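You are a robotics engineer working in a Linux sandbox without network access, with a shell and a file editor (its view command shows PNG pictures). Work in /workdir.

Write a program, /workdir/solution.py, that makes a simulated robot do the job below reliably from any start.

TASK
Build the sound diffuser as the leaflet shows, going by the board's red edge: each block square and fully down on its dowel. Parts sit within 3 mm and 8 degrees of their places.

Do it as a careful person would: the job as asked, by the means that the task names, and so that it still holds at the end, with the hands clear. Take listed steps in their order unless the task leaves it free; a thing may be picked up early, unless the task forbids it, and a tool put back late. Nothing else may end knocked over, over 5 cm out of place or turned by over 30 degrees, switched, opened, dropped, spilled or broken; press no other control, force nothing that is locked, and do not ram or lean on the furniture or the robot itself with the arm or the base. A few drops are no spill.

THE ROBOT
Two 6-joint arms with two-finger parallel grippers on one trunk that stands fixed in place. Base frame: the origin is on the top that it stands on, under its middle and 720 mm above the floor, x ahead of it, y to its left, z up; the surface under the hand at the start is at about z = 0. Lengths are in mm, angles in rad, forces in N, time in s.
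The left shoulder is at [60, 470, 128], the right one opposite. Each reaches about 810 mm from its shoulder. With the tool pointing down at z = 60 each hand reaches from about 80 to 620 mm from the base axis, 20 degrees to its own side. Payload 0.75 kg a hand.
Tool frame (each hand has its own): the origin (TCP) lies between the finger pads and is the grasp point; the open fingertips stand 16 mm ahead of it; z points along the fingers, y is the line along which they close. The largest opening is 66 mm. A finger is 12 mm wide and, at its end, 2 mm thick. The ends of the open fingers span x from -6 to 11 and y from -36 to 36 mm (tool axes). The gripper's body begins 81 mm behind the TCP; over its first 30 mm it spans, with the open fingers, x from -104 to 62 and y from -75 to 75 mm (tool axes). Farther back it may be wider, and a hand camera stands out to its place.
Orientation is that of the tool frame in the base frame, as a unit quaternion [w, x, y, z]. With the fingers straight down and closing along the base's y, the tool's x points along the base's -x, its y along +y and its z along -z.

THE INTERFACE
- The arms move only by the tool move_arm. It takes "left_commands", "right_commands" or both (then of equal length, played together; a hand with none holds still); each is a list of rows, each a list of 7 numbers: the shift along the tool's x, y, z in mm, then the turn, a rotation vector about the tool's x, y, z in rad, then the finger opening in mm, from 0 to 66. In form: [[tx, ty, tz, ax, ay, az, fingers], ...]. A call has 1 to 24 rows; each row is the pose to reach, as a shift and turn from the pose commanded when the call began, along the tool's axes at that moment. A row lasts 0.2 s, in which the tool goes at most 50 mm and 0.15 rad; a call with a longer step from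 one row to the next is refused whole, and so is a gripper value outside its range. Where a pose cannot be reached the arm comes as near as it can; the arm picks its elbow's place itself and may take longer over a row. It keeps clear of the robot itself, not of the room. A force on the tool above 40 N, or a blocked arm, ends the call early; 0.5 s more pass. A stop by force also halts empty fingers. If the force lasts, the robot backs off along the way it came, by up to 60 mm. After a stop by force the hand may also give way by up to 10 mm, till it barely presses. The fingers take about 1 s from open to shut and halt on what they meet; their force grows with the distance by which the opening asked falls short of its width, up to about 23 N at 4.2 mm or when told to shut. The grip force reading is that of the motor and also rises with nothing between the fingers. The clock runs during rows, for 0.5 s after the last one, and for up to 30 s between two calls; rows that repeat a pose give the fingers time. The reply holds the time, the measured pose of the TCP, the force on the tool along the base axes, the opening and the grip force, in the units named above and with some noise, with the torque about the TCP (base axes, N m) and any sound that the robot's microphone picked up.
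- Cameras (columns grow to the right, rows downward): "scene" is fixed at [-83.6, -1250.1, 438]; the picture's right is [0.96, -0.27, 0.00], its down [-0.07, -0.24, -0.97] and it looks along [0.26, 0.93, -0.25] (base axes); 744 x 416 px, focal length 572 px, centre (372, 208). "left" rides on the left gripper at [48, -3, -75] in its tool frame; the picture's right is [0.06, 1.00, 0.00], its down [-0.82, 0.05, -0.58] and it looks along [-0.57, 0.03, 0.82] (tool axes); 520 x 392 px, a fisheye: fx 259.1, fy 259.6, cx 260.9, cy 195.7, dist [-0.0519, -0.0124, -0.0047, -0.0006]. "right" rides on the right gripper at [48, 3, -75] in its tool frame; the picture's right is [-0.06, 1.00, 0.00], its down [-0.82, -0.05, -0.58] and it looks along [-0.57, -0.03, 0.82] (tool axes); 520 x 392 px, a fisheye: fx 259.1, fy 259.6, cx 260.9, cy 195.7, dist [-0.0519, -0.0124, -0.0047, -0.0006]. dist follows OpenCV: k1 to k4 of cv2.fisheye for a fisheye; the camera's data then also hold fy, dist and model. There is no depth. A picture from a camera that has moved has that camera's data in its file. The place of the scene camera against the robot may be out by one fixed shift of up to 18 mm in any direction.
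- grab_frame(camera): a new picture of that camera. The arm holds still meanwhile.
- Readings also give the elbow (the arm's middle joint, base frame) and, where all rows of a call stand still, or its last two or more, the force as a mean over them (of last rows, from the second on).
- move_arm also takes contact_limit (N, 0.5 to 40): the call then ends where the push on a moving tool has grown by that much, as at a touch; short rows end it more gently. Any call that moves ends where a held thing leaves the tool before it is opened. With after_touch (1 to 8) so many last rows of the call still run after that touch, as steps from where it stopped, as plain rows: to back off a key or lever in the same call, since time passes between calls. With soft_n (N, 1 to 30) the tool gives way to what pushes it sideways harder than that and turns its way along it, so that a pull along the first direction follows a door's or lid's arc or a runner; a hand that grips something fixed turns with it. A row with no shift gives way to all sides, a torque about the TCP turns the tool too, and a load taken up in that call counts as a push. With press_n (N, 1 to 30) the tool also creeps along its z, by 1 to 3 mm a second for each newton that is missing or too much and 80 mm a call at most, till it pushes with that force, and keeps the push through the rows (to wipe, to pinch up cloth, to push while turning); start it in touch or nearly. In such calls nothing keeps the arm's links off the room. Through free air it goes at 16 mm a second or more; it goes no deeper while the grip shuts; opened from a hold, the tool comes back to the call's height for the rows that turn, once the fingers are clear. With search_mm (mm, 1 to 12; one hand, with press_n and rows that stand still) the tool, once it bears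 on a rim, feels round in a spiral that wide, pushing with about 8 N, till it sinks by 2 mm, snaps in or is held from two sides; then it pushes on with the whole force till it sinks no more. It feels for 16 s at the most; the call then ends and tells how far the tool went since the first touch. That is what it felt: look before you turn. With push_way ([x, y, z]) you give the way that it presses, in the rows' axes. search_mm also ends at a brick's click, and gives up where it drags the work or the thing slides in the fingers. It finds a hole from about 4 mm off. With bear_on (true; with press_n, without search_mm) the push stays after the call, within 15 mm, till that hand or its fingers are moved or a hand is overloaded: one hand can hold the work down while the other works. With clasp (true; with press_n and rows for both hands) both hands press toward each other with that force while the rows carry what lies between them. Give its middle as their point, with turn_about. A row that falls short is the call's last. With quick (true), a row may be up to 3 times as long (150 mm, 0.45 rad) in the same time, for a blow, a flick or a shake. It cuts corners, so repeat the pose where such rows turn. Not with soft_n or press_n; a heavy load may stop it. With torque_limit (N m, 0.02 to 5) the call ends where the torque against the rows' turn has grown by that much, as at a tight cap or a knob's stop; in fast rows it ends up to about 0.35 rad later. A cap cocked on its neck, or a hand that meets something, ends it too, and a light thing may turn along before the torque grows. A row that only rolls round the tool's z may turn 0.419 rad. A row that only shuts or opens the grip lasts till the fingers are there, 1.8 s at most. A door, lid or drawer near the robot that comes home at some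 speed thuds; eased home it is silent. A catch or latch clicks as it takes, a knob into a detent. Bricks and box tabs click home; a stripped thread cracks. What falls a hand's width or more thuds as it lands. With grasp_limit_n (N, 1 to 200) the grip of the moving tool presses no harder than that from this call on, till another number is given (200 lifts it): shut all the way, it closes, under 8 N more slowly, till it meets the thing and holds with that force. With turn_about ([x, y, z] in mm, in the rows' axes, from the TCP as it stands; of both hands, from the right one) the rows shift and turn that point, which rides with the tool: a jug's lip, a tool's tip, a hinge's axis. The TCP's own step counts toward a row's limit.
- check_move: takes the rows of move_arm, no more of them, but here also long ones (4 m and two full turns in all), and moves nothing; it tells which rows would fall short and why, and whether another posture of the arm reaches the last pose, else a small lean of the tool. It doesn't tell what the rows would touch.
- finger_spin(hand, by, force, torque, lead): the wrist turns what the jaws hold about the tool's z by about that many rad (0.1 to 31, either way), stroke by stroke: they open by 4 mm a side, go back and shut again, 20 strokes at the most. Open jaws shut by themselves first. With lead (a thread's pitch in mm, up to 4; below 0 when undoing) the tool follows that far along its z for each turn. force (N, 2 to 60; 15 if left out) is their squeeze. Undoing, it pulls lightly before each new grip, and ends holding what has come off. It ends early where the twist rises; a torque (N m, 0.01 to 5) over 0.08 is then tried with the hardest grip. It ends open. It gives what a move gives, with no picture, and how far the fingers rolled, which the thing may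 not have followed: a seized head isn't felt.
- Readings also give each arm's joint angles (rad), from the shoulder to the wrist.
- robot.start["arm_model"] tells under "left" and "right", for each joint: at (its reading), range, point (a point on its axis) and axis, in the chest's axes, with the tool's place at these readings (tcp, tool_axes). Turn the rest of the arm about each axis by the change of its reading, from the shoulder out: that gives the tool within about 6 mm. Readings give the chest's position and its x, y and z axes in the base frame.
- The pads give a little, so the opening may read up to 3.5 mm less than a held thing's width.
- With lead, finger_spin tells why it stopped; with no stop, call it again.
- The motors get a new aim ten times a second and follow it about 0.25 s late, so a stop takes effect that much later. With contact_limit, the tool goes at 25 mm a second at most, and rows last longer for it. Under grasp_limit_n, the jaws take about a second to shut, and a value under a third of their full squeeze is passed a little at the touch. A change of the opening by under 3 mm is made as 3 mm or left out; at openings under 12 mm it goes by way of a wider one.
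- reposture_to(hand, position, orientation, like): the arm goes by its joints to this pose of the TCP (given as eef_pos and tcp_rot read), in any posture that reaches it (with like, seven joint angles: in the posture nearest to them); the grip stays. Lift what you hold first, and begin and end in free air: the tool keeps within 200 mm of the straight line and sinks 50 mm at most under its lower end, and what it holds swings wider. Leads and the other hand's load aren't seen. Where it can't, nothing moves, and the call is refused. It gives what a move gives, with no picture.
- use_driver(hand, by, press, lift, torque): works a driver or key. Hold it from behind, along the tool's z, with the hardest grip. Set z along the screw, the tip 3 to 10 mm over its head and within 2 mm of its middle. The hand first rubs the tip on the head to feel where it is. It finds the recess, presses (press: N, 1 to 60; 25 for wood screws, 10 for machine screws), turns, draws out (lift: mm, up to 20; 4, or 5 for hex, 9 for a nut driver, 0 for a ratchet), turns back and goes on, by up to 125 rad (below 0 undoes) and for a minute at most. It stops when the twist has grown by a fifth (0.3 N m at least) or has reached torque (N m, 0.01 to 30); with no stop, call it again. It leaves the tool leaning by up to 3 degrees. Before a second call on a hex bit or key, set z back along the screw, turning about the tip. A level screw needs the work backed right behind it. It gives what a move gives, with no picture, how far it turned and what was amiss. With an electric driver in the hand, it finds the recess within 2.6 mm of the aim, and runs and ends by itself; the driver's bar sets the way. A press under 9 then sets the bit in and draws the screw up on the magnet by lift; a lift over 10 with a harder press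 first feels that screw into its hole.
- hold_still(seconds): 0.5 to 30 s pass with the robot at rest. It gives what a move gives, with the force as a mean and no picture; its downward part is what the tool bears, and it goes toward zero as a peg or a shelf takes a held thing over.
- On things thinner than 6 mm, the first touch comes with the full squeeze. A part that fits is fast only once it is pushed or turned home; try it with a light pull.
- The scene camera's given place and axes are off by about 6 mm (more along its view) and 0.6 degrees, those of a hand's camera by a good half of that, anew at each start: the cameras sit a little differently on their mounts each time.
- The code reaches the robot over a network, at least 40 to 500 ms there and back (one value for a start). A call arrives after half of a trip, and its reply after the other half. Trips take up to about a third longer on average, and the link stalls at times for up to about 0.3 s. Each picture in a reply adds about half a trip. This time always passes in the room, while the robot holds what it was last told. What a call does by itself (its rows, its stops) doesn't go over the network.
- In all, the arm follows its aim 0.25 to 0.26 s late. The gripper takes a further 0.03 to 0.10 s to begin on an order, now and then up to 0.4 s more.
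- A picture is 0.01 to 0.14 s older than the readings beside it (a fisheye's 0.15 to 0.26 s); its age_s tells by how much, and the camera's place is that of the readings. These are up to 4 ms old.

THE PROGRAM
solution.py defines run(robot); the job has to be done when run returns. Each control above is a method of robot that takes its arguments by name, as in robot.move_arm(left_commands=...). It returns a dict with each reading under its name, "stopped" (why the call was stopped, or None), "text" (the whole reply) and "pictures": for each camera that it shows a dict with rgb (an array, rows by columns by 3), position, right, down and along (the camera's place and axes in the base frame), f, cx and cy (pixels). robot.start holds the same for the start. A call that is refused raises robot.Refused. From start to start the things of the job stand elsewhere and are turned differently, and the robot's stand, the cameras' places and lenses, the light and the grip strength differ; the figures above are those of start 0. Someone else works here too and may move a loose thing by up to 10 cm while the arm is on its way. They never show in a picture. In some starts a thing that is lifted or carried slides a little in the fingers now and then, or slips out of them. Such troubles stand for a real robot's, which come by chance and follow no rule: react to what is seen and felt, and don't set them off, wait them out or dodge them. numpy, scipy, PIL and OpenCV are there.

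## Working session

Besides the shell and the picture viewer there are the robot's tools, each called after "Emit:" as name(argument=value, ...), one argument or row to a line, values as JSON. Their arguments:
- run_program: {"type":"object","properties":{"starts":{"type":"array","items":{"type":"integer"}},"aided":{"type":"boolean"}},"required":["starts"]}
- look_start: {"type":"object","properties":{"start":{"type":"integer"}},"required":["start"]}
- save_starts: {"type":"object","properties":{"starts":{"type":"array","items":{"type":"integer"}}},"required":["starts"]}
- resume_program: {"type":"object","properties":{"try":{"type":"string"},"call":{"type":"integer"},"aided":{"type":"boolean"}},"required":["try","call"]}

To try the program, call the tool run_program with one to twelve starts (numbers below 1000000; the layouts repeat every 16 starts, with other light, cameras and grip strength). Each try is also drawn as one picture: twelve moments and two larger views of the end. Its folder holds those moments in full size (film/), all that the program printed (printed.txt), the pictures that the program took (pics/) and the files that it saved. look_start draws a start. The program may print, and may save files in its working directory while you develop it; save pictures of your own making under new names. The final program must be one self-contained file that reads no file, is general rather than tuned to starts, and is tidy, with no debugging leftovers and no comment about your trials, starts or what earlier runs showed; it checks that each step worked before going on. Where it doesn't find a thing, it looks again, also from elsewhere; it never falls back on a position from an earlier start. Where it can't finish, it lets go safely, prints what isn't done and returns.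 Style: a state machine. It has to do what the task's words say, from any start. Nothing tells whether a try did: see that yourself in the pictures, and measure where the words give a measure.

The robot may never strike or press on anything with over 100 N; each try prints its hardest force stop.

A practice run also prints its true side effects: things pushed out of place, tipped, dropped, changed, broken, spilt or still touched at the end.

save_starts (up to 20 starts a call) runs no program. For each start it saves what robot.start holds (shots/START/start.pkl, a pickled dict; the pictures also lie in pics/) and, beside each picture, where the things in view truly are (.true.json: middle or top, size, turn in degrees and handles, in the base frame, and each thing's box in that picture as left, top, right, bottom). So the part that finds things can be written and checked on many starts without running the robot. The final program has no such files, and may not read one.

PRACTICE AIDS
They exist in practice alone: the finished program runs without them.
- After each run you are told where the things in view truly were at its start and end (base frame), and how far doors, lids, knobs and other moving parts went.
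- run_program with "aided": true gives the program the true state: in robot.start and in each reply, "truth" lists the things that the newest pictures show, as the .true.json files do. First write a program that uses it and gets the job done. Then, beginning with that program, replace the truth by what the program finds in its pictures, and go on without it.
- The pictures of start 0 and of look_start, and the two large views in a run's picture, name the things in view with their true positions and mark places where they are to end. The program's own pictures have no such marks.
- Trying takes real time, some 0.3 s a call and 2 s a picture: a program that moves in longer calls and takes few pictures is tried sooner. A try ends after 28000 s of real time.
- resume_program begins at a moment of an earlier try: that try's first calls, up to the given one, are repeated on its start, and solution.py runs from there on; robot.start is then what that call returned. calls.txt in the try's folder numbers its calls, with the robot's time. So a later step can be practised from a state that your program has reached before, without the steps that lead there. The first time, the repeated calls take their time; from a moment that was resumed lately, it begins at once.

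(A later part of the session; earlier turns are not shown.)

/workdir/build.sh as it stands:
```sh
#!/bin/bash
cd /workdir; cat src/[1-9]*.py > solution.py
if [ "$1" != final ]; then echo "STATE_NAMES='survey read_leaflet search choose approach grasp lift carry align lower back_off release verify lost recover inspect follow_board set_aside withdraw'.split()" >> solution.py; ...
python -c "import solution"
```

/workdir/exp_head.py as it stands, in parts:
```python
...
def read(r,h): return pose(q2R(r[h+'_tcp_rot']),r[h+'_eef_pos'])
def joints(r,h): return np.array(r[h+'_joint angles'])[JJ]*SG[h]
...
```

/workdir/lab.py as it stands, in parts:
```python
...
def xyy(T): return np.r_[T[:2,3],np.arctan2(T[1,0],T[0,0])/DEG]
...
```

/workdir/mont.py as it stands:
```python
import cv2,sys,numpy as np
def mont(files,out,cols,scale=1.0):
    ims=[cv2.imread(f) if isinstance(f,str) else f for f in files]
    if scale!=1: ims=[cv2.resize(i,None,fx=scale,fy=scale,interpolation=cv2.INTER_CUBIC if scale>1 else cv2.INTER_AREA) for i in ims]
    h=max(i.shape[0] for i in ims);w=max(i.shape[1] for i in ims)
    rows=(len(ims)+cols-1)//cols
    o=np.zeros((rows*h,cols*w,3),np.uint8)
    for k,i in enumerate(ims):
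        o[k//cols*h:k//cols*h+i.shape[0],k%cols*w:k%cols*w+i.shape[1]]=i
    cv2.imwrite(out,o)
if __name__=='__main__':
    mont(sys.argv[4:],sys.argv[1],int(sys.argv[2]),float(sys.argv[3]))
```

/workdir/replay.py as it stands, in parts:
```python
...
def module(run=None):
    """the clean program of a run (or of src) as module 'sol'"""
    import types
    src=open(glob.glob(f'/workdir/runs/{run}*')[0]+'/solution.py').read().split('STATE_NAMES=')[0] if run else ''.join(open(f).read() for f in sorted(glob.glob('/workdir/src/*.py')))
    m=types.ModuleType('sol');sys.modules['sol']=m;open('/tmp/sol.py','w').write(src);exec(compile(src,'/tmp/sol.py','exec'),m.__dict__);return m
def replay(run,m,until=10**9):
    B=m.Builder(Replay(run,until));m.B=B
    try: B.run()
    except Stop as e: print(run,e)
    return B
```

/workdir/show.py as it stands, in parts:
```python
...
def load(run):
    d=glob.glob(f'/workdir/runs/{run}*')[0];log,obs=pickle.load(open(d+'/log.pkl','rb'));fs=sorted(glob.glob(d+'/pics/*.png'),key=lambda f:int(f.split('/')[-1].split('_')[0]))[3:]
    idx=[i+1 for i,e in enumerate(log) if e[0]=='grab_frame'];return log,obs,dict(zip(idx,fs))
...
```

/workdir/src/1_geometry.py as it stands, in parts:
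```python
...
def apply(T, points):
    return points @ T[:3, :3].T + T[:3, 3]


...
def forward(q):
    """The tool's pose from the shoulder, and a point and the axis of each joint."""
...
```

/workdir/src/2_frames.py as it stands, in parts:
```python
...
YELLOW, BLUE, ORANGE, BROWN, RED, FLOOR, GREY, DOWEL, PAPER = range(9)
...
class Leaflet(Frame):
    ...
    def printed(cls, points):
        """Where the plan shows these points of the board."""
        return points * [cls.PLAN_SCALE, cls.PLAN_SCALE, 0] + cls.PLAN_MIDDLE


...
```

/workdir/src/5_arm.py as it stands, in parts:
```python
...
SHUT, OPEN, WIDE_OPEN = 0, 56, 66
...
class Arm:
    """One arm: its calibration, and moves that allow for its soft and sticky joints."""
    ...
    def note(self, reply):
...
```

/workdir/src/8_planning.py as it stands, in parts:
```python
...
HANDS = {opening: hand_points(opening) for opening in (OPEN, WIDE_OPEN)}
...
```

```bash
cd /workdir && cat src/9_states.py; cat dev_tail.py dev_drop.py summ.py ed.py
```

```text
# ---------------------------------------------------------------- the state machine

# Where the left hand looks from: x, y, z, heading and tilt. The right hand mirrors them.
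MIDDLE_OUTLOOKS = [(300, 70, 235, 70, 10), (320, 50, 205, 90, 5), (270, 40, 200, 25, 0),
                   (250, 130, 170, 50, 20), (320, 90, 200, -5, 35), (330, 0, 200, 0, 45),
                   (380, 160, 175, 125, 20)]
SIDE_OUTLOOKS = [(430, 270, 230, 0, 0), (490, 350, 220, 10, 10), (380, 400, 230, 90, 0),
                 (250, 320, 230, 0, 0), (140, 200, 230, 90, 0), (170, 80, 215, 80, 5)]
PARKED = (290, 330, 230, 30, 0)
HOVER = 5  # how far over a dowel or a neighbour's top a block is lined up
DOWEL_GATE = 12.5  # the height at which a block that misses its dowel comes to rest
PROBES = [(0, 0), (0, 0), (0, 0), (-1.3, 0), (0, 1.3), (0, -1.3), (1.3, 0)]  # the aim of each try


class GiveUp(Exception):
    """A step has failed too often."""


class Builder:
    """Each state is a method that does one step, checks it and returns the next state."""

    def __init__(self, robot):
        self.robot = robot
        self.arms = [Arm(robot, "left"), Arm(robot, "right")]
        self.scene = Scene(self.arms)
        self.planner = Planner(self.scene, self.arms)
        self.arm, self.move, self.block = self.arms[0], None, None
        self.views = []
        self.gates, self.misses = [], 0  # the heights at which the held block may yet catch
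        self.tries = Counter()
        self.board_lost = self.given_up = False

    def run(self):
        state = self.survey
        while state:
            try:
                state = state()
            except (Blocked, self.robot.Refused):
                state = self.report if state == self.withdraw else self.recover
            except GiveUp as reason:
                print(f"Giving up: {reason}.")
                state = self.set_aside if self.held() and not self.given_up else self.withdraw
                self.given_up = True

    # ------------------------------------------------------------ shared steps

    def attempt(self, trouble, limit, subject=None):
        self.tries[trouble, subject] += 1
        if self.tries[trouble, subject] > limit:
            raise GiveUp(trouble)
        return self.tries[trouble, subject] - 1

    def held(self):
        return self.block if self.block and self.block.parent is self.arm.tool else None

    def still_holding(self):
        return SIDE - 4.5 < self.arm.width < opening_for(self.move.hold) - 10

    def go(self, T):
        self.arm.travel(*self.planner.route(self.arm, T, self.held()))

    def use(self, arm):
        """Makes this the working arm; the other one waits at its own side."""
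        if arm is not self.arm:
            self.go(self.arm.outlook(*PARKED))
            self.arm = arm

    def look(self, reaches=NORMAL):
        view = self.arm.picture()
        self.scene.observe(view, reaches)
        return view

    def tour(self, arm, outlooks):
        """The views from those of these tool poses where the hand has room."""
        self.use(arm)
        views, obstacles = [], self.scene.obstacles()
        for T in outlooks:
            if obstacles.gaps(apply(arm.leaned_into_reach(T), HANDS[OPEN])).min() > 20:
                self.go(T)
                views.append(arm.picture())
        return views

    def circuit(self, place, height):
        """An arm and its poses for looking at a place from several sides."""
        arm = self.arm if self.arm.side * place[1] > -20 else self.arms[int(place[1] < 0)]
        x, y, _ = place - arm.shoulder[:3, 3]
        headings = np.arctan2(y, x) + np.array([110, 35, -35, -110]) * DEG
        return arm, [tool_pose((*place[:2], height) - 50 * rot_z(heading)[:, 0], heading, 12 * DEG)
                     for heading in headings]

    def search_tours(self):
        """Arms and poses to look from: round the places where blocks were, then all over."""
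        for place in self.scene.last_seen[-2:]:
            yield self.circuit(place, 215)
        for turn in (0, 25):
            for arm in sorted(self.arms, key=lambda arm: arm is not self.arm):
                for outlooks in (SIDE_OUTLOOKS, MIDDLE_OUTLOOKS):
                    yield arm, [arm.outlook(x, y, max(z, 215), heading - turn, tilt)
                                for x, y, z, heading, tilt in outlooks]

    def height(self):
        return -difference(self.block.world(), self.move.goal.world())[2]

    def target(self, height):
        """Where the held block should be at this height: a little clear of the neighbours."""
        ways = [(0, 0)] + [way for way, other in neighbours(self.scene, self.move.cell)
                           if DOWEL_GATE + 10 < height < other.height + 20]
        aside = PROBES[self.misses] - 1.5 * np.sign(np.max(ways, 0) + np.min(ways, 0))
        return pose(self.scene.board.world()[:3, :3] @ [*aside, height]) @ self.move.goal.world()

    def sink(self, height):
        """Lowers the held block to this height; False if it rests on something above that."""
        for _ in range(2):
            goal = self.target(height)
            if self.height() < DOWEL_GATE - 2:
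                goal[:2, 3] = self.block.world()[:2, 3]
            self.arm.nudge(self.block, goal, square=False)
            if self.height() < height + 2:
                return True
        return False

    def hold_serves(self):
        """False if the block has slid so far that the hand cannot bring it to its goal."""
        slide = np.abs(difference(pose(), self.block.local @ self.move.hold)) / Frame.UNITS
        return slide.max() < 6 or np.isfinite(self.planner.awkwardness(
            self.arm, raised(self.move.goal.world(), 4), inverse(self.block.local),
            self.scene.obstacles(without=self.block)))

    # ------------------------------------------------------------ finding things

    def survey(self):
        turn = 25 * self.attempt("the board is not found", 3)
        for arm in self.arms:
            arm.reposture(arm.outlook(*PARKED))
        tours = {}
        for self.arm in self.arms:
            tours[self.arm] = views = []
            for x, y, z, heading, tilt in [*MIDDLE_OUTLOOKS, *SIDE_OUTLOOKS, PARKED]:
                self.arm.travel(self.arm.outlook(x, y + turn, z, heading - turn, tilt))
                views.append(self.arm.picture())
            self.arm.white = white_of(views)
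            for view in views:
                view.develop(self.arm.white)
        middle = len(MIDDLE_OUTLOOKS)
        sightings = {arm: self.scene.sight_board(views[:middle]) for arm, views in tours.items()}
        if any(place is None for place in sightings.values()):
            return self.survey
        self.views = [view for pair in zip(*tours.values()) for view in pair]
        self.scene.calibrate(self.views[:2 * middle], sightings)
        return self.read_leaflet

    def read_leaflet(self):
        scene, views = self.scene, self.views[:2 * len(MIDDLE_OUTLOOKS)]
        scene.leaflet = find_leaflet(views, scene.blocks)
        scene.take_stock(self.views)
        for aside in (0, 70, -70, 140, -140, 210, -210):
            x, y = scene.leaflet.world()[:2, 3] if scene.leaflet else (450, 0)
            self.use(self.arms[int(y + aside < 0)])
            heading = -np.arctan2(aside, 250) if scene.leaflet else 0
            self.go(tool_pose((x - 120, y + aside, 175), heading, 35 * DEG))
            views.append(self.look())
            scene.leaflet = find_leaflet(views, scene.blocks)
            if scene.leaflet:
                scene.plan = read_plan(views, scene.leaflet, scene.cells, scene.blocks)
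            if scene.plan:
                return self.choose
        raise GiveUp("the leaflet cannot be read")

    def search(self):
        self.attempt("the blocks are not where they are seen", 20)
        scene, views = self.scene, []
        for arm, outlooks in self.search_tours():
            for view in self.tour(arm, outlooks):
                scene.observe(view)
                scene.drop_vanished(view)
                views.append(view)
            for kind in scene.missing().elements():
                scene.rediscover(views, kind)
            if not scene.missing():
                scene.last_seen.clear()
                return self.choose
        raise GiveUp("a block is not found")

    def follow_board(self):
        self.attempt("the board is not where it is seen", 5)
        arm, outlooks = self.circuit(self.scene.board.local[:3, 3], 215)
        views = self.tour(arm, outlooks + [arm.outlook(*MIDDLE_OUTLOOKS[2])])
        if self.scene.sight_board(views) is None:
            return self.follow_board
        self.scene.doubt_board()
        self.scene.review(views, NORMAL)
        self.board_lost = False
        return self.choose

    # ------------------------------------------------------------ moving one block

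    def choose(self):
        if self.given_up:
            return self.withdraw
        if self.board_lost:
            return self.follow_board
        if not self.scene.open_cells():
            return self.inspect
        if self.scene.missing():
            return self.search
        self.move = self.planner.next_move()
        if self.move is None:
            raise GiveUp("the next block cannot be brought to its place")
        self.block = self.move.block
        self.attempt("a block does not get to its place", 10, self.block)
        return self.approach

    def approach(self):
        scene, block = self.scene, self.block
        self.use(self.move.arm)
        self.arm.opening = opening_for(self.move.hold)
        for move, rise in ((self.go, 78), (self.arm.travel, 38)):
            move(raised(block.world() @ self.move.hold, rise))
            scene.filter.loosen(block, [2, 2, 0, 0, 0, 3], about=pose(block.middle()))
            view = self.look(WIDE)
            if scene.agreement(block) < 0.55:
                scene.forget(block)
            elif shows_hole(view, block):
                scene.turn_over(block)
                return self.choose
            scene.drop_vanished(view)
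            if block not in scene.blocks or scene.missing():
                return self.choose
        return self.grasp

    def grasp(self):
        arm, T = self.arm, self.block.world() @ self.move.hold
        arm.travel(raised(T, 3), pace=0.4)
        arm.steer(arm.tool, T, within=1.5, height_within=1.5)
        arm.set_fingers(SHUT)
        if not self.still_holding():
            arm.set_fingers(opening_for(self.move.hold))
            return self.recover
        self.scene.take(self.block, arm, self.move.hold)
        return self.lift

    def lift(self):
        self.arm.travel(raised(self.arm.tool.world(), 30), pace=0.5)
        if not self.still_holding():
            return self.lost
        self.scene.observe_holding(self.arm.picture(), self.block)
        return self.carry if self.hold_serves() else self.set_aside

    def carry(self):
        tops = {other.height for _, other in neighbours(self.scene, self.move.cell)}
        self.gates, self.misses = sorted(tops | {DOWEL_GATE}, reverse=True), 0
        self.go(self.target(self.gates[0] + 16) @ inverse(self.block.local))
        return self.align

    def align(self):
        if not self.still_holding():
            return self.lost
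        self.scene.observe_holding(self.arm.picture(), self.block)
        if self.move.cell and self.scene.contradicted(*self.scene.diffuser()):
            self.board_lost = True
            return self.set_aside
        if not self.hold_serves():
            return self.set_aside
        self.arm.steer(self.block, self.target(self.gates[0] + HOVER), within=0.9)
        return self.lower

    def lower(self):
        first, last = self.gates[0] - 4, self.gates[1] + HOVER + 3 if self.gates[1:] else -0.5
        for height in np.linspace(first, last, 2 + int((first - last) / 10)):
            if not self.sink(height):
                return self.release if self.height() < DOWEL_GATE / 2 else self.back_off
        self.gates, self.misses = self.gates[1:], 0
        return self.align if self.gates else self.release

    def back_off(self):
        self.arm.steer(self.block, self.target(self.gates[0] + HOVER + 7), within=3, height_within=3)
        self.scene.filter.loosen(self.scene.board, [1, 1, 0, 0, 0, 0.4])
        if self.misses == len(PROBES) - 1:
            self.planner.stops.append(self.arm.tool.world())
            return self.set_aside
        self.misses += 1
        return self.align

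    def release(self):
        scene, arm, block = self.scene, self.arm, self.block
        place = block.world()
        arm.set_fingers(opening_for(self.move.hold))
        if self.move.cell:
            scene.put(block, scene.board, self.move.goal.local, [1, 1, 4, 2, 2, 4])
            scene.filter.loosen(scene.board, [0.5, 0.5, 0, 0, 0, 0.2])
        else:
            scene.leave(block, place)
        arm.travel(raised(arm.tool.world(), 50), pace=0.5)
        return self.verify if self.move.cell else self.choose

    def verify(self):
        self.look(NARROW)
        self.scene.judge(self.block, self.move.cell)
        return self.choose

    # ------------------------------------------------------------ mishaps and the end

    def set_aside(self):
        self.attempt("the blocks keep having to be put down", 10)
        move = self.planner.put_down(self.block, self.arm)
        if move is None:
            raise GiveUp("there is no place to put a block down")
        self.move = move
        return self.carry

    def lost(self):
        self.scene.forget(self.block)
        self.block = None
        self.arm.travel(raised(self.arm.tool.world(), 40))
        self.arm.set_fingers(OPEN)
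        return self.choose

    def recover(self):
        self.attempt("the arm keeps being stopped", 15)
        arm = self.arm
        self.planner.stops.append(arm.tool.world())
        rise = np.clip(200 - arm.tool.world()[2, 3], 10, 60)
        arm.travel(raised(arm.tool.world(), rise), pace=0.5)
        arm.reposture(arm.tool.world())
        if self.held():
            return self.carry if self.still_holding() else self.lost
        if self.block and self.block.parent is self.scene.board and not self.block.cell:
            return self.verify
        return self.choose if self.scene.plan else self.survey

    def inspect(self):
        self.attempt("the finished diffuser does not look right", 4)
        scene = self.scene
        views = self.tour(*self.circuit(scene.board.local[:3, 3], 200))
        for block in scene.placed().values():
            scene.filter.loosen(block, [0, 0, 2, 0, 0, 2])
        scene.review(views, NORMAL)
        if scene.contradicted(*scene.diffuser()):
            return self.follow_board
        for cell, block in scene.placed().items():
            scene.judge(block, cell)
        return self.choose if scene.open_cells() else self.withdraw

    def withdraw(self):
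        arm = self.arm
        while self.held():
            goal = raised(arm.tool.world(), -8)
            arm.nudge(arm.tool, goal, square=False)
            if arm.tool.world()[2, 3] > goal[2, 3] + 5:
                self.scene.leave(self.block, self.block.world())
        arm.set_fingers(max(OPEN, arm.opening))
        self.go(arm.outlook(*PARKED))
        return self.report

    def report(self):
        if not self.scene.plan:
            print("Not done: no block is set.")
        for cell in self.scene.plan.keys() - self.scene.placed().keys():
            print(f"Not done: the {NAMES[self.scene.plan[cell]]} block in row {cell[0] + 1} from "
                  f"the red edge, column {cell[1] + 1} from the left.")


def run(robot):
    Builder(robot).run()


# ================= development wrapper
import pickle,traceback,time as _time,os
np.set_printoptions(precision=1,suppress=True,linewidth=220)
class _Rec:
    def __init__(s,robot): s.r=robot;s.log=[];s.Refused=robot.Refused;s.start=robot.start;s.t=0;s.truth=None
    def __getattr__(s,name):
        def f(**k):
            try: r=getattr(s.r,name)(**k)
            except s.Refused as e: s.log.append((name,k,str(e)));print('REFUSED',name,e);raise
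            c={a:b for a,b in r.items() if a!='pictures'};c['pictures']={h:{a:b for a,b in p.items() if a!='rgb'} for h,p in (r.get('pictures') or {}).items()}
            s.log.append((name,k,c));s.t=r.get('t',s.t)
            for a,b in r.items():
                if 'sound' in a or 'out of reach' in a or (a=='stopped' and b): print('  !!',len(s.log),a,b)
            return r
        return f
_B=None
def _d(x): return np.r_[x[:3],x[3:]/DEG]
def _wrap(cls,name,after=None,before=None):
    g=getattr(cls,name)
    def f(s,*a,**k):
        if before: before(s,*a,**k)
        r=g(s,*a,**k)
        if after: after(s,r,*a,**k)
        return r
    f.__name__=name;setattr(cls,name,f)
def _state(n):
    def b(s):
        m=s.move;x=''
        if n=='approach': x='%s %s at %s -> %s cost %.1f tilt %.0f depth %.0f'%(m.arm.hand,NAMES[m.block.kind],m.block.world()[:3,3],m.cell or m.goal.world()[:3,3],m.cost,np.arctan2(m.hold[2,0],-m.hold[2,2])/-DEG,m.block.height-m.hold[2,3])
        print('STATE',n,'call',len(s.robot.log),'t',s.robot.t,x)
    return b
for _n in STATE_NAMES:
    if hasattr(Builder,_n): _wrap(Builder,_n,before=_state(_n))
_wrap(Arm,'picture',after=lambda s,v: setattr(v,'n',len(s.robot.log)))
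_OBS={}
def _obs(s,r,v,reaches=None):
    if getattr(s,'_h',0): return
    _OBS[v.n]=(v.arm.hand,v.T.copy(),v.arm.white,v.arm.width,[(b.kind,b.frame.world(v.q),b.centre,b.half) for b in s.boxes()])
    if v.n==len(_B.robot.log) and _B.block in s.blocks:
        b=_B.block;x=''
        if b.parent is v.arm.tool: x='inhand %s err %s'%(_d(difference(pose(),b.local@_B.move.hold)),_d(difference(_B.move.goal.world(),b.world())))
        elif b.parent is s.board and _B.move.cell: x='seating %s'%s.seating(b,_B.move.cell)
        else: x='at %s'%b.world()[:3,3]
        print('   obs',v.n,'all %.2f board %.2f block %.2f/%d'%(s.agreement(*s.expected),s.agreement(*s.diffuser()),s.agreement(b),s.expected[b]),x,'bd',_d(difference(pose(),s.board.local))[[0,1,5]])
_wrap(Scene,'observe',after=_obs)
def _oh(s,r,v,b): s._h=0;v.place();_obs(s,r,v)
_wrap(Scene,'observe_holding',before=lambda s,v,b:setattr(s,'_h',1),after=_oh)
def _nb(s,fr,goal,square=True): s._was=_d(difference(goal,fr.world()));s._q=s.joints.read;s._a=s.aim
_wrap(Arm,'nudge',before=_nb,after=lambda s,r,fr,goal,square=True: print('      nudge',len(s.robot.log),'zs'[square]+' %.1f'%goal[2,3],'was',s._was[:3],'now',_d(difference(goal,fr.world())),'dq',((s.joints.read-s._q)*1e3).round(),'bias',(s.bias*1e3).round(),'F',s.force.round()))
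def run(robot):
    global _B
    r=_Rec(robot);_B=Builder(r);t0=_time.process_time()
    try: _B.run()
    except Exception: print('CRASH',traceback.format_exc())
    print('END t',r.t,'calls',len(r.log),'placed',len(_B.scene.placed()),'cpu',round(_time.process_time()-t0))
    print('SEAT',np.abs([_B.scene.seating(b,c) for c,b in _B.scene.placed().items()]+[[0]*4]).max(0))
    pickle.dump((r.log,_OBS),open(os.environ.get('LOGNAME_','log.pkl'),'wb'))
    print(' '*3000)
# forced drops for testing the recovery
_rng=np.random.default_rng();_n=[0,0];_carry=Builder.carry
def carry(s):
    _n[0]+=bool(s.move.cell)
    if s.move.cell and _n[0]%4==2:
        st=s.planner.route(s.arm,s.target(60)@inverse(s.block.local),s.block) if s.gates is not None else 0
        tops=[o.height for _,o in neighbours(s.scene,s.move.cell)]+[12]
        st=s.planner.route(s.arm,s.target(max(tops)+16)@inverse(s.block.local),s.block)
        a=st[0] if len(st)>1 and np.hypot(*(st[0]-s.arm.tool.world())[:2,3])<5 else s.arm.tool.world();b=st[1] if a is st[0] else st[0]
        f=_rng.uniform(.2,1);s.arm.travel(a,s.arm.line(a,b,[f])[0]);print('DROP',s.block.world()[:3,3].round())
        s.arm.opening=50;s.arm.travel(s.arm.line(a,b,[min(1,f+.15)])[0]);s.arm.travel(raised(s.arm.tool.world(),20));s.arm.set_fingers(SHUT)
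        return s.lost
    return _carry(s)
Builder.carry=carry
def _rd(s,r,views,kind):
    b=s.blocks[-1];print('REDISC',len(views),NAMES[kind],'none' if s.missing()[kind] else '%s z%s'%(b.middle().round(),b.world()[:3,2]))
_wrap(Scene,'rediscover',after=_rd)
_wrap(Scene,'turn_over',after=lambda s,r,b: print('FLIP'))
import sys,glob,re
AB=dict(survey='V',read_leaflet='F',search='S',choose='',grasp='',lift='',carry='',align='a',lower='',back_off='B',release='r',verify='',lost='L',recover='X',finish='.',inspect='I',set_aside='P',follow_board='D',withdraw='W')
for d in sorted(glob.glob(f'/workdir/runs/{sys.argv[1]}*')):
    o=d.split('/')[-1]+' ';n=0
    for l in open(d+'/printed.txt'):
        w=l.split()
        if not w: continue
        if w[0]=='STATE':
            if w[1]=='approach':
                m=re.search(r'-> (\(.*\)|\[.*\]) cost (\S+) tilt (\S+) depth (\S+)',l);c=re.sub(r'\D','',m[1]) if m[1][0]=='(' else '*'
                o+=' %s:%s%s%s/%d%s '%(w[3],w[6][0],dict(yellow='Y',blue='B',orange='O',brown='N')[w[7]],c,float(m[3]),'d' if float(m[4])>10 else '')
            else: o+=AB.get(w[1],'<'+w[1]+'>')
        elif w[0] in('obs','nudge') or l.startswith('Not done'): n+=l.startswith('Not done')
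        else: o+=' ['+l.strip()[:110]+']'
    print(o,'notdone',n,'\n')
import glob
def _p(p): return glob.glob('/workdir/src/%s_*.py'%p)[0] if isinstance(p,int) else p
def sub(p,a,b):
    p=_p(p);s=open(p).read();assert s.count(a)==1,(p,a,s.count(a));open(p,'w').write(s.replace(a,b))
def between(p,a,b,t):
    p=_p(p);s=open(p).read();i=s.index(a);j=s.index(b,i) if b else len(s);open(p,'w').write(s[:i]+t+s[j:])
```

```bash
cd /workdir && ls runs | tail -30 && cat t35.py && cat t40.py && cat seg.sh && cat show.py
```

```text
014_start22
015_start22
016_start18
016_start19
016_start20
017_start21
017_start23
017_start24
017_start25
017_start26
017_start27
017_start28
017_start29
018_start24
019_start32
019_start33
019_start34
019_start35
019_start36
019_start37
019_start38
019_start39
019_start40
019_start42
019_start46
019_start47
020_start40
021_start40
021_start42
021_start46
from lab import *
import json
def layout(s):
    T={tuple(t['centre']):t for f in glob.glob(f'shots/{s}/pics/*.true.json') for t in (lambda j: j if isinstance(j,list) else j['things'])(json.load(open(f)))}
    return truthblocks(T.values())
if __name__=='__main__':
  for s in range(16):
    arms=[Arm(None,h) for h in('left','right')];S=Scene(arms);S.board=Board(pose((348,0,-100)));S.blocks=layout(s);P=Planner(S,arms);o=''
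    for b in S.blocks:
        if min(np.hypot(*(b.local-a.shoulder)[:2,3]) for a in arms)<230:
            w=P.pickings(b);o+=' %s%s:%s'%('YBON'[b.kind],b.local[:2,3].round(),sorted({(a.hand[0],round(g.tilt/DEG)) for a,g in w}))
    print(s,o.replace("'",'').replace('(','').replace(')','').replace(',',''))
from t35 import *
def d(m): return 'None' if m is None else '%s cost %.1f tilt %.0f skew %.0f hold %s -> %s z%s'%(m.arm.hand,m.cost,np.arctan2(m.hold[2,0],-m.hold[2,2])/-DEG,skew(m.hold[:3,1])/DEG,m.hold[:3,3].round(),m.goal.world()[:3,3].round(),m.goal.world()[:3,2].round(1))
arms=[Arm(None,h) for h in('left','right')];S=Scene(arms);S.board.local=pose((348,-50,0));S.blocks=layout(8);P=Planner(S,arms)
b=min(S.blocks,key=lambda b:np.hypot(*(b.local[:2,3]-(179,-405))));print(d(P.relay(b,P.rough_pickings(b))),d(P.make_room(b,P.rough_pickings)));sys.exit()
S.blocks=S.blocks[8:];rng=np.random.default_rng(0)
for i in range(16):
    b=Block(i%4,pose());S.blocks.append(b)
    while 1:
        R=rot_z(rng.uniform(0,7))@rot_y(np.pi/2 if i<14 and i!=12 else np.pi);h=np.abs(R)@b.box.half;b.local=b.centred((rng.uniform(150,520),rng.uniform(-380,380),h[2]),R)
        if Solids(S.boxes(b)).gaps(b.middle()[None]).min()>60: break
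    print(NAMES[b.kind],b.middle().round(),R[:,2].round(1))
    for k in range(3):
        t=time.time();m=P.stand_up(b);print('   ',d(m),'%.1fs'%(time.time()-t))
        if m is None: break
        b.local=m.goal.world()
        if b.stands(): break
    S.blocks.remove(b)
#!/bin/bash
# seg.sh run from to [nonudge]
awk -v a=$2 -v b=$3 -v nn=$4 '{n=($1=="STATE")?$4:$2} n+0>=a && n+0<=b && !(nn && $1=="nudge")' /workdir/runs/$1*/printed.txt | sed -E 's/ +/ /g; s/\[ /[/g; s/ \]/]/g; s/([0-9])\.([] ])/\1\2/g; s/^ nudge//; s/STATE //' | cut -c1-170
from lab import *
def load(run):
    d=glob.glob(f'/workdir/runs/{run}*')[0];log,obs=pickle.load(open(d+'/log.pkl','rb'));fs=sorted(glob.glob(d+'/pics/*.png'),key=lambda f:int(f.split('/')[-1].split('_')[0]))[3:]
    idx=[i+1 for i,e in enumerate(log) if e[0]=='grab_frame'];return log,obs,dict(zip(idx,fs))
def view(L,n):
    log,obs,fs=L;h,T,white,width,bx=obs[n];a=Arm(None,h);a.white=white;a.width=width
    v=View(dict(log[n-1][2]['pictures'][h],rgb=cv2.imread(fs[n])[...,::-1]),a);v.T=T;v.origin=T[:3,3]
    return v,[Box(k,Frame(W),c,hf) for k,W,c,hf in bx]
if __name__=='__main__':
    L=load(sys.argv[1]);mode=sys.argv[2];ims=[]
    for n in map(int,sys.argv[3:]):
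        n=min(L[1],key=lambda k:abs(k-n));v,bx=view(L,n)
        for m in mode:
            if m=='o': im=draw(v,bx,1)
            if m=='O': im=draw(v,bx,2)[:520,200:840]
            if m=='c': im=classes(v)
            if m=='C': im=cv2.resize(classes(v),None,fx=2,fy=2)[:520,200:840]
            if m=='r': im=v.raw[...,::-1].copy()
            if m=='R': im=cv2.resize(v.raw[...,::-1],None,fx=2,fy=2,interpolation=cv2.INTER_CUBIC)[:520,200:840]
            im=im.copy();cv2.putText(im,str(n),(5,20),0,.6,(255,255,255),2);ims.append(im)
    mont(ims,'/workdir/v/a.png',min(len(ims),2 if mode.isupper() or len(ims)==4 else 3))
```

```bash
cd /workdir && python summ.py 021
```

```text
021_start40 VF 62:rY24/-12 ar 82:lY10/0  [DROP [313. 154. 108.]]LS [REDISC 4 yellow [327. 164.  15.] z[0. 0. 1.]] 106:lY10/0 ar 125:rO*/-12d ar 142:rY*/-14 P [Giving up: there is no place to put a block down.]P [Giving up: there is no place to put a block down.]W [!! 157 stopped stopped in row 3 (right hand): the force on the tool passed its limit at 48 N (the readings are] [END t 276.9 calls 157 placed 2 cpu 29] [SEAT [0.1 0.  0.  0.5]] notdone 16 

021_start42 VF 62:lY10/0 ar 80:rY13/0  [DROP [315. -52.  65.]]LS [REDISC 4 yellow [309. -49.  40.] z[-0.5 -0.   0.9]] 104:rY*/0 ar 124:rY13/0 ar 142:rY24/0 aar 163:lY32/-12 ar 184:rB04/-12d  [DROP [ 288. -344.   91.]]LS [REDISC 4 blue [ 288. -343.   28.] z[0. 0. 1.]] 210:rB04/0d aaBar 241:lB00/0d aaBaBar 278:rB34/0d aar 303:rB12/10d  [DROP [328.  -0. 110.]]LS [REDISC 4 blue [329.   0.  45.] z[-0.  0.  1.]] 325:lB*/0d ar 342:lB30/0d ar 359:lB12/10d aar 381:lO20/0d aaar 408:lO01/0d  [DROP [310. 101. 128.]]LS [REDISC 4 orange none] [REDISC 4 orange [249. 171.  19.] z[0.5 0.9 0. ]] 431:lO*/50 ar 451:rO14/-12d aaar 480:rO33/10d aaar 511:lO01/0d aaar 540:lO22/10d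  [DROP [374.  59. 147.]]LS [REDISC 4 orange [371.  17.  64.] z[ 0.1  0.9 -0.5]] [Giving up: the next block cannot be brought to its place.]W [END t 999.5 calls 566 placed 13 cpu 80] [SEAT [0.7 0.3 0.2 5.4]] notdone 5 

021_start46 VF 62:rY24/0 ar 81:lY10/0  [DROP [280. 194. 108.]]LS [REDISC 4 yellow [169. 283.  19.] z[ 0.8  0.6 -0. ]] 105:lY*/-125d ar 125:lY*/55  [!! 137 left hand out of reach, approached as far as the arm can row 14 (row 14: the arm would meet the robot's]X [!! 140 left hand out of reach, approached as far as the arm can row 3 (row 3: the arm would meet the robot's b]X [!! 143 left hand out of reach, approached as far as the arm can row 3 (row 3: the arm would meet the robot's b]X [!! 146 left hand out of reach, approached as far as the arm can row 4 (row 4: the arm would meet the robot's b]X [!! 149 left hand out of reach, approached as far as the arm can row 3 (row 3: the arm would meet the robot's b]X [!! 152 left hand out of reach, approached as far as the arm can row 3 (row 3: the arm would meet the robot's b]X [!! 155 left hand out of reach, approached as far as the arm can row 3 (row 3: the arm would meet the robot's b]X [!! 158 left hand out of reach, approached as far as the arm can row 3 (row 3: the arm would meet the robot's b]X [!! 161 left hand out of reach, approached as far as the arm can row 3 (row 3: the arm would meet the robot's b]X [!! 164 left hand out of reach, approached as far as the arm can row 4 (row 4: the arm would meet the robot's b]X [!! 167 left hand out of reach, approached as far as the arm can row 4 (row 4: the arm would meet the robot's b]X [!! 170 left hand out of reach, approached as far as the arm can row 4 (row 4: the arm would meet the robot's b]X [!! 173 left hand out of reach, approached as far as the arm can row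 4 (row 4: the arm would meet the robot's b]X [!! 176 left hand out of reach, approached as far as the arm can row 4 (row 4: the arm would meet the robot's b]X [!! 179 left hand out of reach, approached as far as the arm can row 4 (row 4: the arm would meet the robot's b]X [!! 182 left hand out of reach, approached as far as the arm can row 4 (row 4: the arm would meet the robot's b]X [Giving up: the arm keeps being stopped.]P [!! 183 left hand out of reach, approached as far as the arm can row 3 (row 3: the arm would meet the robot's b]X [Giving up: the arm keeps being stopped.]W [!! 184 left hand out of reach, approached as far as the arm can row 2 (row 2: the arm would meet the robot's b] [END t 393.8 calls 184 placed 1 cpu 50] [SEAT [0.2 0.  0.  1.1]] notdone 17 
```

```bash
cd /workdir && cat lab.py | head -40; cat > t42.py <<'E'
from lab import *
log,obs=pickle.load(open('runs/021_start46/log.pkl','rb'))
for n in (136,137,140,143,182,183,184):
    e=log[n-1];r=e[2];a=Arm(None,'left')
    try: a.note(r)
    except Blocked: pass
    T,p,ax=forward(a.joints.read);print(n,e[0],'tcp',(a.shoulder@T)[:3,3].round(),'z',T[:3,2].round(2),'x',T[:3,0].round(2),'elbow',(p[2]+a.shoulder[:3,3]).round(),'wrist',(p[3]+a.shoulder[:3,3]).round(),a.joints.read.round(2))
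    H=apply(a.shoulder@T,HANDS[OPEN]);print('   minr',np.hypot(*H[:,:2].T).min(),[v for k,v in r.items() if 'reach' in k])
E
python t42.py; ./seg.sh 021_start46 100 140 1
```

```text
import glob,pickle,time,sys
for f in sorted(glob.glob('/workdir/src/*.py')): exec(compile(open(f).read(),f,'exec'))
from mont import mont
np.set_printoptions(precision=2,suppress=True,linewidth=200)
COL=np.array([(0,230,255),(255,80,0),(0,120,255),(30,50,120),(0,0,255),(130,180,200),(90,90,90)],np.float32)
def classes(v): return (COLOUR_TABLE[v.index]@COL).astype(np.uint8)
def draw(v,boxes,sc=2,reach=2):
    im=np.clip(v.rgb[...,::-1],0,255).astype(np.uint8).copy();im[~v.free]=im[~v.free]*.7+[40,0,0]
    im=cv2.resize(im,None,fx=sc,fy=sc,interpolation=cv2.INTER_CUBIC)
    S=Solids(boxes,v.q);E=find_edges(v,S,reach)
    if E is not None:
      for a,b,w,n in zip(v.project(S.points(E.box,E.unit)),E.target,E.weight,E.normal):
        e=(b-a)@n
        cv2.circle(im,tuple(((a+.5)*sc*16-8).astype(int).tolist()),18,(0,0,255) if w<.01 else (0,255,0) if abs(e)<1 else (255,0,255),-1,cv2.LINE_AA,4)
    return im
def xyy(T): return np.r_[T[:2,3],np.arctan2(T[1,0],T[0,0])/DEG]
def truthblocks(th):
    K={v:k for k,v in HEIGHTS.items()}
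    return [Block(K[int(t['size'][2])],pose([*t['centre'][:2],0],rot_z(t['yaw']*DEG))) for t in th]
def labelled(v,boxes,n=150,rng=np.random.default_rng(0)):
    """raw colours and their kinds"""
    S=Solids(boxes,v.q);U=grid(np.arange(0,392,2),np.arange(0,520,2))[:,::-1];D=v.rays(U);k,d=S.cast(v.origin,D)
    X=v.origin+D*(-v.origin[2]/np.minimum(D[:,2:],-1e-3))
    k=np.where(np.isfinite(d)|((X[:,0]>110)&(X[:,0]<450)&(abs(X[:,1])<400)),k,20).reshape(196,260).astype(np.uint8);k[k==PAPER]=20
    k[~v.free[::2,::2]]=20;K=np.ones((5,5),np.uint8);k[cv2.erode(k,K)!=cv2.dilate(k,K)]=20;k=k.ravel()
    im=cv2.GaussianBlur(v.raw.astype(np.float32),(0,0),.8);out=[]
    dw=S.centre[S.kind==DOWEL]
    if len(dw):
        near=np.linalg.norm(np.cross(D[k==FLOOR,None],dw-v.origin),axis=2).min(1)<11;k[np.flatnonzero(k==FLOOR)[near]]=20
        P=np.r_[dw+[0,0,1],dw+[0,0,5]];dd=np.linalg.norm(P-v.origin,axis=1);at=v.at(v.project(P));ok=v.free[at]&(dd<260)
        for o in((4,0,0),(-4,0,0),(0,4,0),(0,-4,0)): ok&=S.cast(v.origin,(P+o-v.origin)/dd[:,None])[1]>dd
        out.append(np.c_[im[at][ok],np.full(ok.sum(),DOWEL)])
    for c in range(7):
        i=np.flatnonzero(k==c)
        if len(i): i=rng.choice(i,min(len(i),int(np.sqrt(len(i))*2)),replace=False);out.append(np.c_[im[::2,::2].reshape(-1,3)[i],np.full(len(i),c)])
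    return np.concatenate(out) if out else np.zeros((0,4))
136 move_arm tcp [119. -94. 271.] z [ 0.66 -0.31 -0.69] x [-0.15  0.84 -0.52] elbow [ 29. 258. 347.] wrist [-12. -32. 408.] [-1.71  0.58  0.78  0.77  1.5  -0.45]
   minr 43.33280779537795 []
137 move_arm tcp [ 103. -149.  149.] z [ 0.59 -0.59 -0.55] x [-0.38  0.4  -0.84] elbow [ 28. 254. 342.] wrist [-15. -31. 259.] [-1.72  0.6   1.25  1.04  0.89 -1.45]
   minr 70.79505123256725 ["row 14 (row 14: the arm would meet the robot's body; short by 28.0 mm and 0.0 rad)"]
140 move_arm tcp [ 105. -150.  149.] z [ 0.59 -0.58 -0.56] x [-0.39  0.41 -0.83] elbow [ 29. 252. 341.] wrist [-13. -34. 261.] [-1.71  0.61  1.23  1.02  0.9  -1.43]
   minr 72.62086105844291 ["row 3 (row 3: the arm would meet the robot's body; short by 13.0 mm and 0.0 rad)"]
143 move_arm tcp [ 105. -149.  151.] z [ 0.59 -0.58 -0.56] x [-0.39  0.4  -0.83] elbow [ 29. 253. 342.] wrist [-13. -33. 263.] [-1.71  0.6   1.23  1.02  0.9  -1.42]
   minr 71.92115265340198 ["row 3 (row 3: the arm would meet the robot's body; short by 11.0 mm and 0.0 rad)"]
182 move_arm tcp [ 106. -151.  148.] z [ 0.6  -0.59 -0.55] x [-0.38  0.4  -0.83] elbow [ 29. 252. 340.] wrist [-13. -34. 258.] [-1.71  0.61  1.24  1.04  0.9  -1.44]
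   minr 74.03737168180322 ["row 4 (row 4: the arm would meet the robot's body; short by 43.0 mm and 0.0 rad)"]
183 move_arm tcp [ 112. -139.  139.] z [ 0.63 -0.54 -0.57] x [-0.41  0.39 -0.82] elbow [ 28. 252. 340.] wrist [-13. -32. 252.] [-1.71  0.61  1.26  1.04  0.94 -1.49]
   minr 67.93807678432952 ["row 3 (row 3: the arm would meet the robot's body; short by 27.0 mm and 0.122 rad)"]
184 move_arm tcp [ 112. -139.  139.] z [ 0.62 -0.54 -0.57] x [-0.41  0.39 -0.82] elbow [ 29. 252. 341.] wrist [-12. -31. 252.] [-1.71  0.61  1.26  1.04  0.94 -1.49]
   minr 67.79514604838089 ["row 2 (row 2: the arm would meet the robot's body; short by 6.0 mm and 0.0 rad)"]
choose call 105 t 221.9 
approach call 105 t 221.9 left yellow at [156.8 274.7 19.3] -> [160.6 50.6 19] cost 10.4 tilt -125 depth 21
 obs 107 all 0.86 board 0.55 block 0.98/46 at [157 274.6 19.9] bd [347.4 -1.5 -0.9]
 obs 109 all 0.90 board 0.00 block 0.98/65 at [157.1 274.7 19.6] bd [347.4 -1.5 -0.9]
grasp call 109 t 236.2 
lift call 112 t 242.6 
 obs 114 all 0.90 board 0.00 block 0.98/63 inhand [1.4 0.1 -0.4 -0 -0.5 -0] err [-3 220.2 32.5 0.6 -0.4 170.2] bd [347.4 -1.5 -0.9]
carry call 114 t 244.6 
align call 116 t 255.8 
 obs 117 all 0.85 board 0.69 block 0.98/62 inhand [1 0.1 -0.5 -0.1 -3.4 -0.1] err [-1 0.6 27.7 2.3 -1.8 0] bd [347.4 -1.4 -0.9]
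lower call 121 t 261.9 
release call 123 t 264.9 
choose call 125 t 269.0 
approach call 125 t 269.0 left yellow at [162.5 49.5 19.9] -> [110 -140 0] cost 6.6 tilt 55 depth 9
 obs 128 all 0.74 board 0.67 block 0.98/46 at [161.6 48 19.5] bd [347.5 -1.3 -0.9]
 obs 130 all 0.78 board 0.68 block 0.98/64 at [161.8 48 19.3] bd [347.5 -1.3 -0.9]
grasp call 130 t 285.1 
lift call 133 t 291.2 
 obs 135 all 0.82 board 0.76 block 0.98/61 inhand [0.2 0.5 -1.4 0.1 -0.5 0.1] err [50.7 186.9 48.1 97.4 0.2 -69.9] bd [347.5 -1.3 -0.9]
carry call 135 t 293.2 
 !! 137 left hand out of reach, approached as far as the arm can row 14 (row 14: the arm would meet the robot's body; short by 28.0 mm and 0.0 rad)
recover call 137 t 303.8 
carry call 139 t 307.1 
 !! 140 left hand out of reach, approached as far as the arm can row 3 (row 3: the arm would meet the robot's body; short by 13.0 mm and 0.0 rad)
recover call 140 t 309.5 
```

```bash
cd /workdir && ls runs/021_start46 runs/021_start46/film; grep -c . runs/020_start40/printed.txt; head -c 3000 runs/020_start40/printed.txt
```

```text
runs/021_start46:
calls.txt
film
film.png
log.pkl
pics
printed.txt
solution.py

runs/021_start46/film:
00_0s.png
01_20s.png
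02_51s.png
03_71s.png
04_90s.png
05_113s.png
06_160s.png
07_188s.png
08_234s.png
09_283s.png
10_353s.png
11_394s.png
51
56 0 -28 [False, False, False, False, False]
56 0 -12 [False, False, False, False, False]
56 0 0 [False, False, False, False, False]
56 0 20 [False, False, False, False, False]
56 1 -28 [False, False, False, False, False]
56 1 -12 [False, False, False, False, False]
56 1 0 [False, False, False, False, False]
56 1 20 [False, False, False, False, False]
56 2 -28 [False, False, False, False, False]
56 2 -12 [False, False, False, False, False]
56 2 0 [False, False, False, False, False]
56 2 20 [False, False, False, False, False]
56 3 -28 [False, False, False, False, False]
56 3 -12 [False, False, False, False, False]
56 3 0 [False, False, False, False, False]
56 3 20 [False, False, False, False, False]
46 0 -28 [False, False, False, False, False]
46 0 -12 [False, False, False, False, False]
46 0 0 [False, False, False, False, False]
46 0 20 [False, False, False, False, False]
46 1 -28 [False, False, False, False, True]
46 1 -12 [False, False, False, False, False]
46 1 0 [False, False, False, False, False]
46 1 20 [False, False, False, False, False]
46 2 -28 [False, False, False, False, False]
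46 2 -12 [False, False, False, False, False]
46 2 0 [False, False, False, False, False]
46 2 20 [False, False, False, False, False]
46 3 -28 [False, False, False, False, False]
46 3 -12 [False, False, False, False, False]
46 3 0 [False, False, False, False, False]
46 3 20 [True, False, False, False, False]
0 0 [130.0, 130.0]
0 45 [145.0, 145.0]
0 90 [147.5, 147.5]
0.25 0 [132.5, 132.5]
0.25 45 [142.5, 140.0]
0.25 90 [152.5, 152.5]
0.5 0 [132.5, 132.5]
0.5 45 [150.0, 147.5]
0.5 90 [152.5, 152.5]
0.8 0 [132.5, 132.5]
0.8 45 [152.5, 150.0]
0.8 90 [152.5, 152.5]
1.1 0 [130.0, 127.5]
1.1 45 [150.0, 147.5]
1.1 90 [145.0, 145.0]
1.5 0 [125.0, 127.5]
1.5 45 [137.5, 137.5]
1.5 90 [147.5, 145.0]
                                                                                                                                                                                                                                                                                                                                                                                                                                                                                                                                                                                                                                                                                                                                                                                                                                                                                                                                                                                                                                                                                                                                                                                                                                               
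```

```bash
cd /workdir && cat t30.py; cat > t43.py <<'E'
from lab import *
for d in sorted(glob.glob('runs/01[6-9]*')+glob.glob('runs/021*'),key=lambda d:int(d.split('start')[1])%16):
    try: log,obs=pickle.load(open(d+'/log.pkl','rb'))
    except Exception as e: continue
    L=[W for k,W,c,h in obs[max(obs)][4] if k==PAPER]
    n=[l.split()[3] for l in open(d+'/printed.txt') if l.startswith('STATE choose')][:1]
    print(d[5:],int(d.split('start')[1])%16,xyy(L[0]).round() if L else None,n)
E
python t43.py
```

```text
from replay import *
import time
m=module()
for run in sys.argv[1:]:
    t=time.time();B=replay(run,m,64);S=B.scene
    print(B.robot.n,''.join('YBON-'[S.plan.get(c,4)] for c in m.CELLS),m.Counter(b.kind for b in S.blocks),S.leaflet.local[:2,3],round(time.time()-t),[a.base.local[:3,3] for a in B.arms])
019_start32 0 [ 470. -219.   -0.] ['70']
019_start33 1 [ 518. -147.    2.] ['62']
016_start18 2 [ 535. -178.   -0.] ['73']
019_start34 2 [ 538. -178.   -0.] ['73']
019_start35 3 [476. -58.  -2.] ['62']
016_start19 3 [468. -56.  -2.] ['62']
019_start36 4 [ 481. -145.   -5.] ['62']
016_start20 4 [ 484. -147.   -5.] ['62']
019_start37 5 [ 497. -230.   -6.] ['62']
017_start21 5 [ 494. -231.   -6.] ['62']
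019_start38 6 [519.  18.  -1.] ['63']
017_start23 7 [509. -21.  -2.] ['62']
019_start39 7 [510. -19.  -2.] ['62']
019_start40 8 [482. -68.   1.] ['62']
017_start24 8 [488. -72.   1.] ['62']
021_start40 8 [486. -71.   1.] ['62']
017_start25 9 [ 499. -106.   -3.] ['62']
019_start42 10 [515. -74.  -4.] ['62']
017_start26 10 [511. -73.  -3.] ['62']
021_start42 10 [515. -72.  -4.] ['62']
017_start27 11 [533. -75.   0.] ['62']
017_start28 12 [510. -49.   2.] ['62']
017_start29 13 [506.  57.   0.] ['63']
019_start46 14 [ 521. -126.   -1.] ['62']
021_start46 14 [ 521. -130.   -1.] ['62']
019_start47 15 [ 528. -107.    2.] ['62']
```

```bash
cd /workdir && cat replay.py; cat > t44.py <<'E'
from replay import *
m=module()
fl,rp=m.find_leaflet,m.read_plan
def f(v,b):
    L=fl(v,b);print('  leaflet',len(v),None if L is None else (L.local[:2,3].round(),round(np.arctan2(-L.local[0,1],L.local[1,1])/m.DEG,1)));return L
def r(v,l,c,b):
    p=rp(v,l,c,b);print('  plan',''.join('YBON-'[p.get(c,4)] for c in m.CELLS));pickle.dump(0,open('/tmp/x','wb'));global LAST;LAST=(list(v),l,c,b);return p
m.find_leaflet=f;m.read_plan=r
for run in sys.argv[1:]:
    print(run);B=replay(run,m,75)
E
./build.sh; OMP_NUM_THREADS=1 python t44.py 019_start32 019_start34 2>&1 | grep -v STATE | tail -40
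```

```text
"""replay(run, module, until) feeds the logged replies to a module's Builder"""
import glob,pickle,cv2,importlib.util,sys,numpy as np
np.set_printoptions(precision=2,suppress=True,linewidth=200)
class Stop(BaseException): pass
class Replay:
    class Refused(Exception): pass
    def __init__(s,run,until=10**9):
        d=glob.glob(f'/workdir/runs/{run}*')[0];s.all=pickle.load(open(d+'/log.pkl','rb'))[0];s.n=0;s.until=until;s.start={}
        fs=sorted(glob.glob(d+'/pics/*.png'),key=lambda f:int(f.split('/')[-1].split('_')[0]));idx=[i for i,e in enumerate(s.all) if e[0]=='grab_frame'];s.fs=dict(zip(idx,fs[len(fs)-len(idx):]))
    def __getattr__(s,name):
        if name.startswith('__'): raise AttributeError
        def f(**k):
            if s.n>=min(s.until,len(s.all)): raise Stop('end')
            n,k0,r=s.all[s.n]
            if n!=name: raise Stop('diverged at %d'%s.n)
            s.n+=1
            if isinstance(r,str): raise s.Refused(r)
            if n=='grab_frame': h=k0['camera'];r=dict(r,pictures={h:dict(r['pictures'][h],rgb=cv2.imread(s.fs[s.n-1])[...,::-1])})
            return r
        return f
def module(run=None):
    """the clean program of a run (or of src) as module 'sol'"""
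    import types
    src=open(glob.glob(f'/workdir/runs/{run}*')[0]+'/solution.py').read().split('STATE_NAMES=')[0] if run else ''.join(open(f).read() for f in sorted(glob.glob('/workdir/src/*.py')))
    m=types.ModuleType('sol');sys.modules['sol']=m;open('/tmp/sol.py','w').write(src);exec(compile(src,'/tmp/sol.py','exec'),m.__dict__);return m
def replay(run,m,until=10**9):
    B=m.Builder(Replay(run,until));m.B=B
    try: B.run()
    except Stop as e: print(run,e)
    return B
019_start32
  leaflet 14 (array([ 465., -222.]), np.float64(-0.4))
  leaflet 15 (array([ 470., -219.]), np.float64(-0.4))
  plan --------------------
  leaflet 16 (array([ 470., -219.]), np.float64(-0.4))
  plan --------------------
  leaflet 17 (array([ 470., -219.]), np.float64(-0.2))
  plan --------------------
  leaflet 18 (array([ 470., -219.]), np.float64(-0.4))
  plan --------------------
  leaflet 19 (array([ 470., -219.]), np.float64(-0.2))
  plan BON-BYNBYOO-ONYBNYOB
019_start32 end
019_start34
  leaflet 14 (array([ 540., -162.]), np.float64(-0.9))
  leaflet 15 (array([ 537., -177.]), np.float64(-0.6))
  plan --------------------
  leaflet 16 (array([ 538., -178.]), np.float64(-0.1))
  plan --------------------
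  leaflet 17 (array([ 537., -178.]), np.float64(-0.6))
  plan --------------------
  leaflet 18 (array([ 538., -178.]), np.float64(-0.5))
  plan --------------------
  leaflet 19 (array([ 538., -178.]), np.float64(-0.4))
  plan --------------------
  leaflet 20 (array([ 538., -178.]), np.float64(-0.4))
  plan BON-BYNBYOO-ONYBNYOB
019_start34 end
```

```bash
cd /workdir && python show.py 019_start34 r 62 64 66 69 71 73 && cp v/a.png v/b.png; python show.py 019_start32 r 62 64 66 68 70
```

```text
(no output)
```

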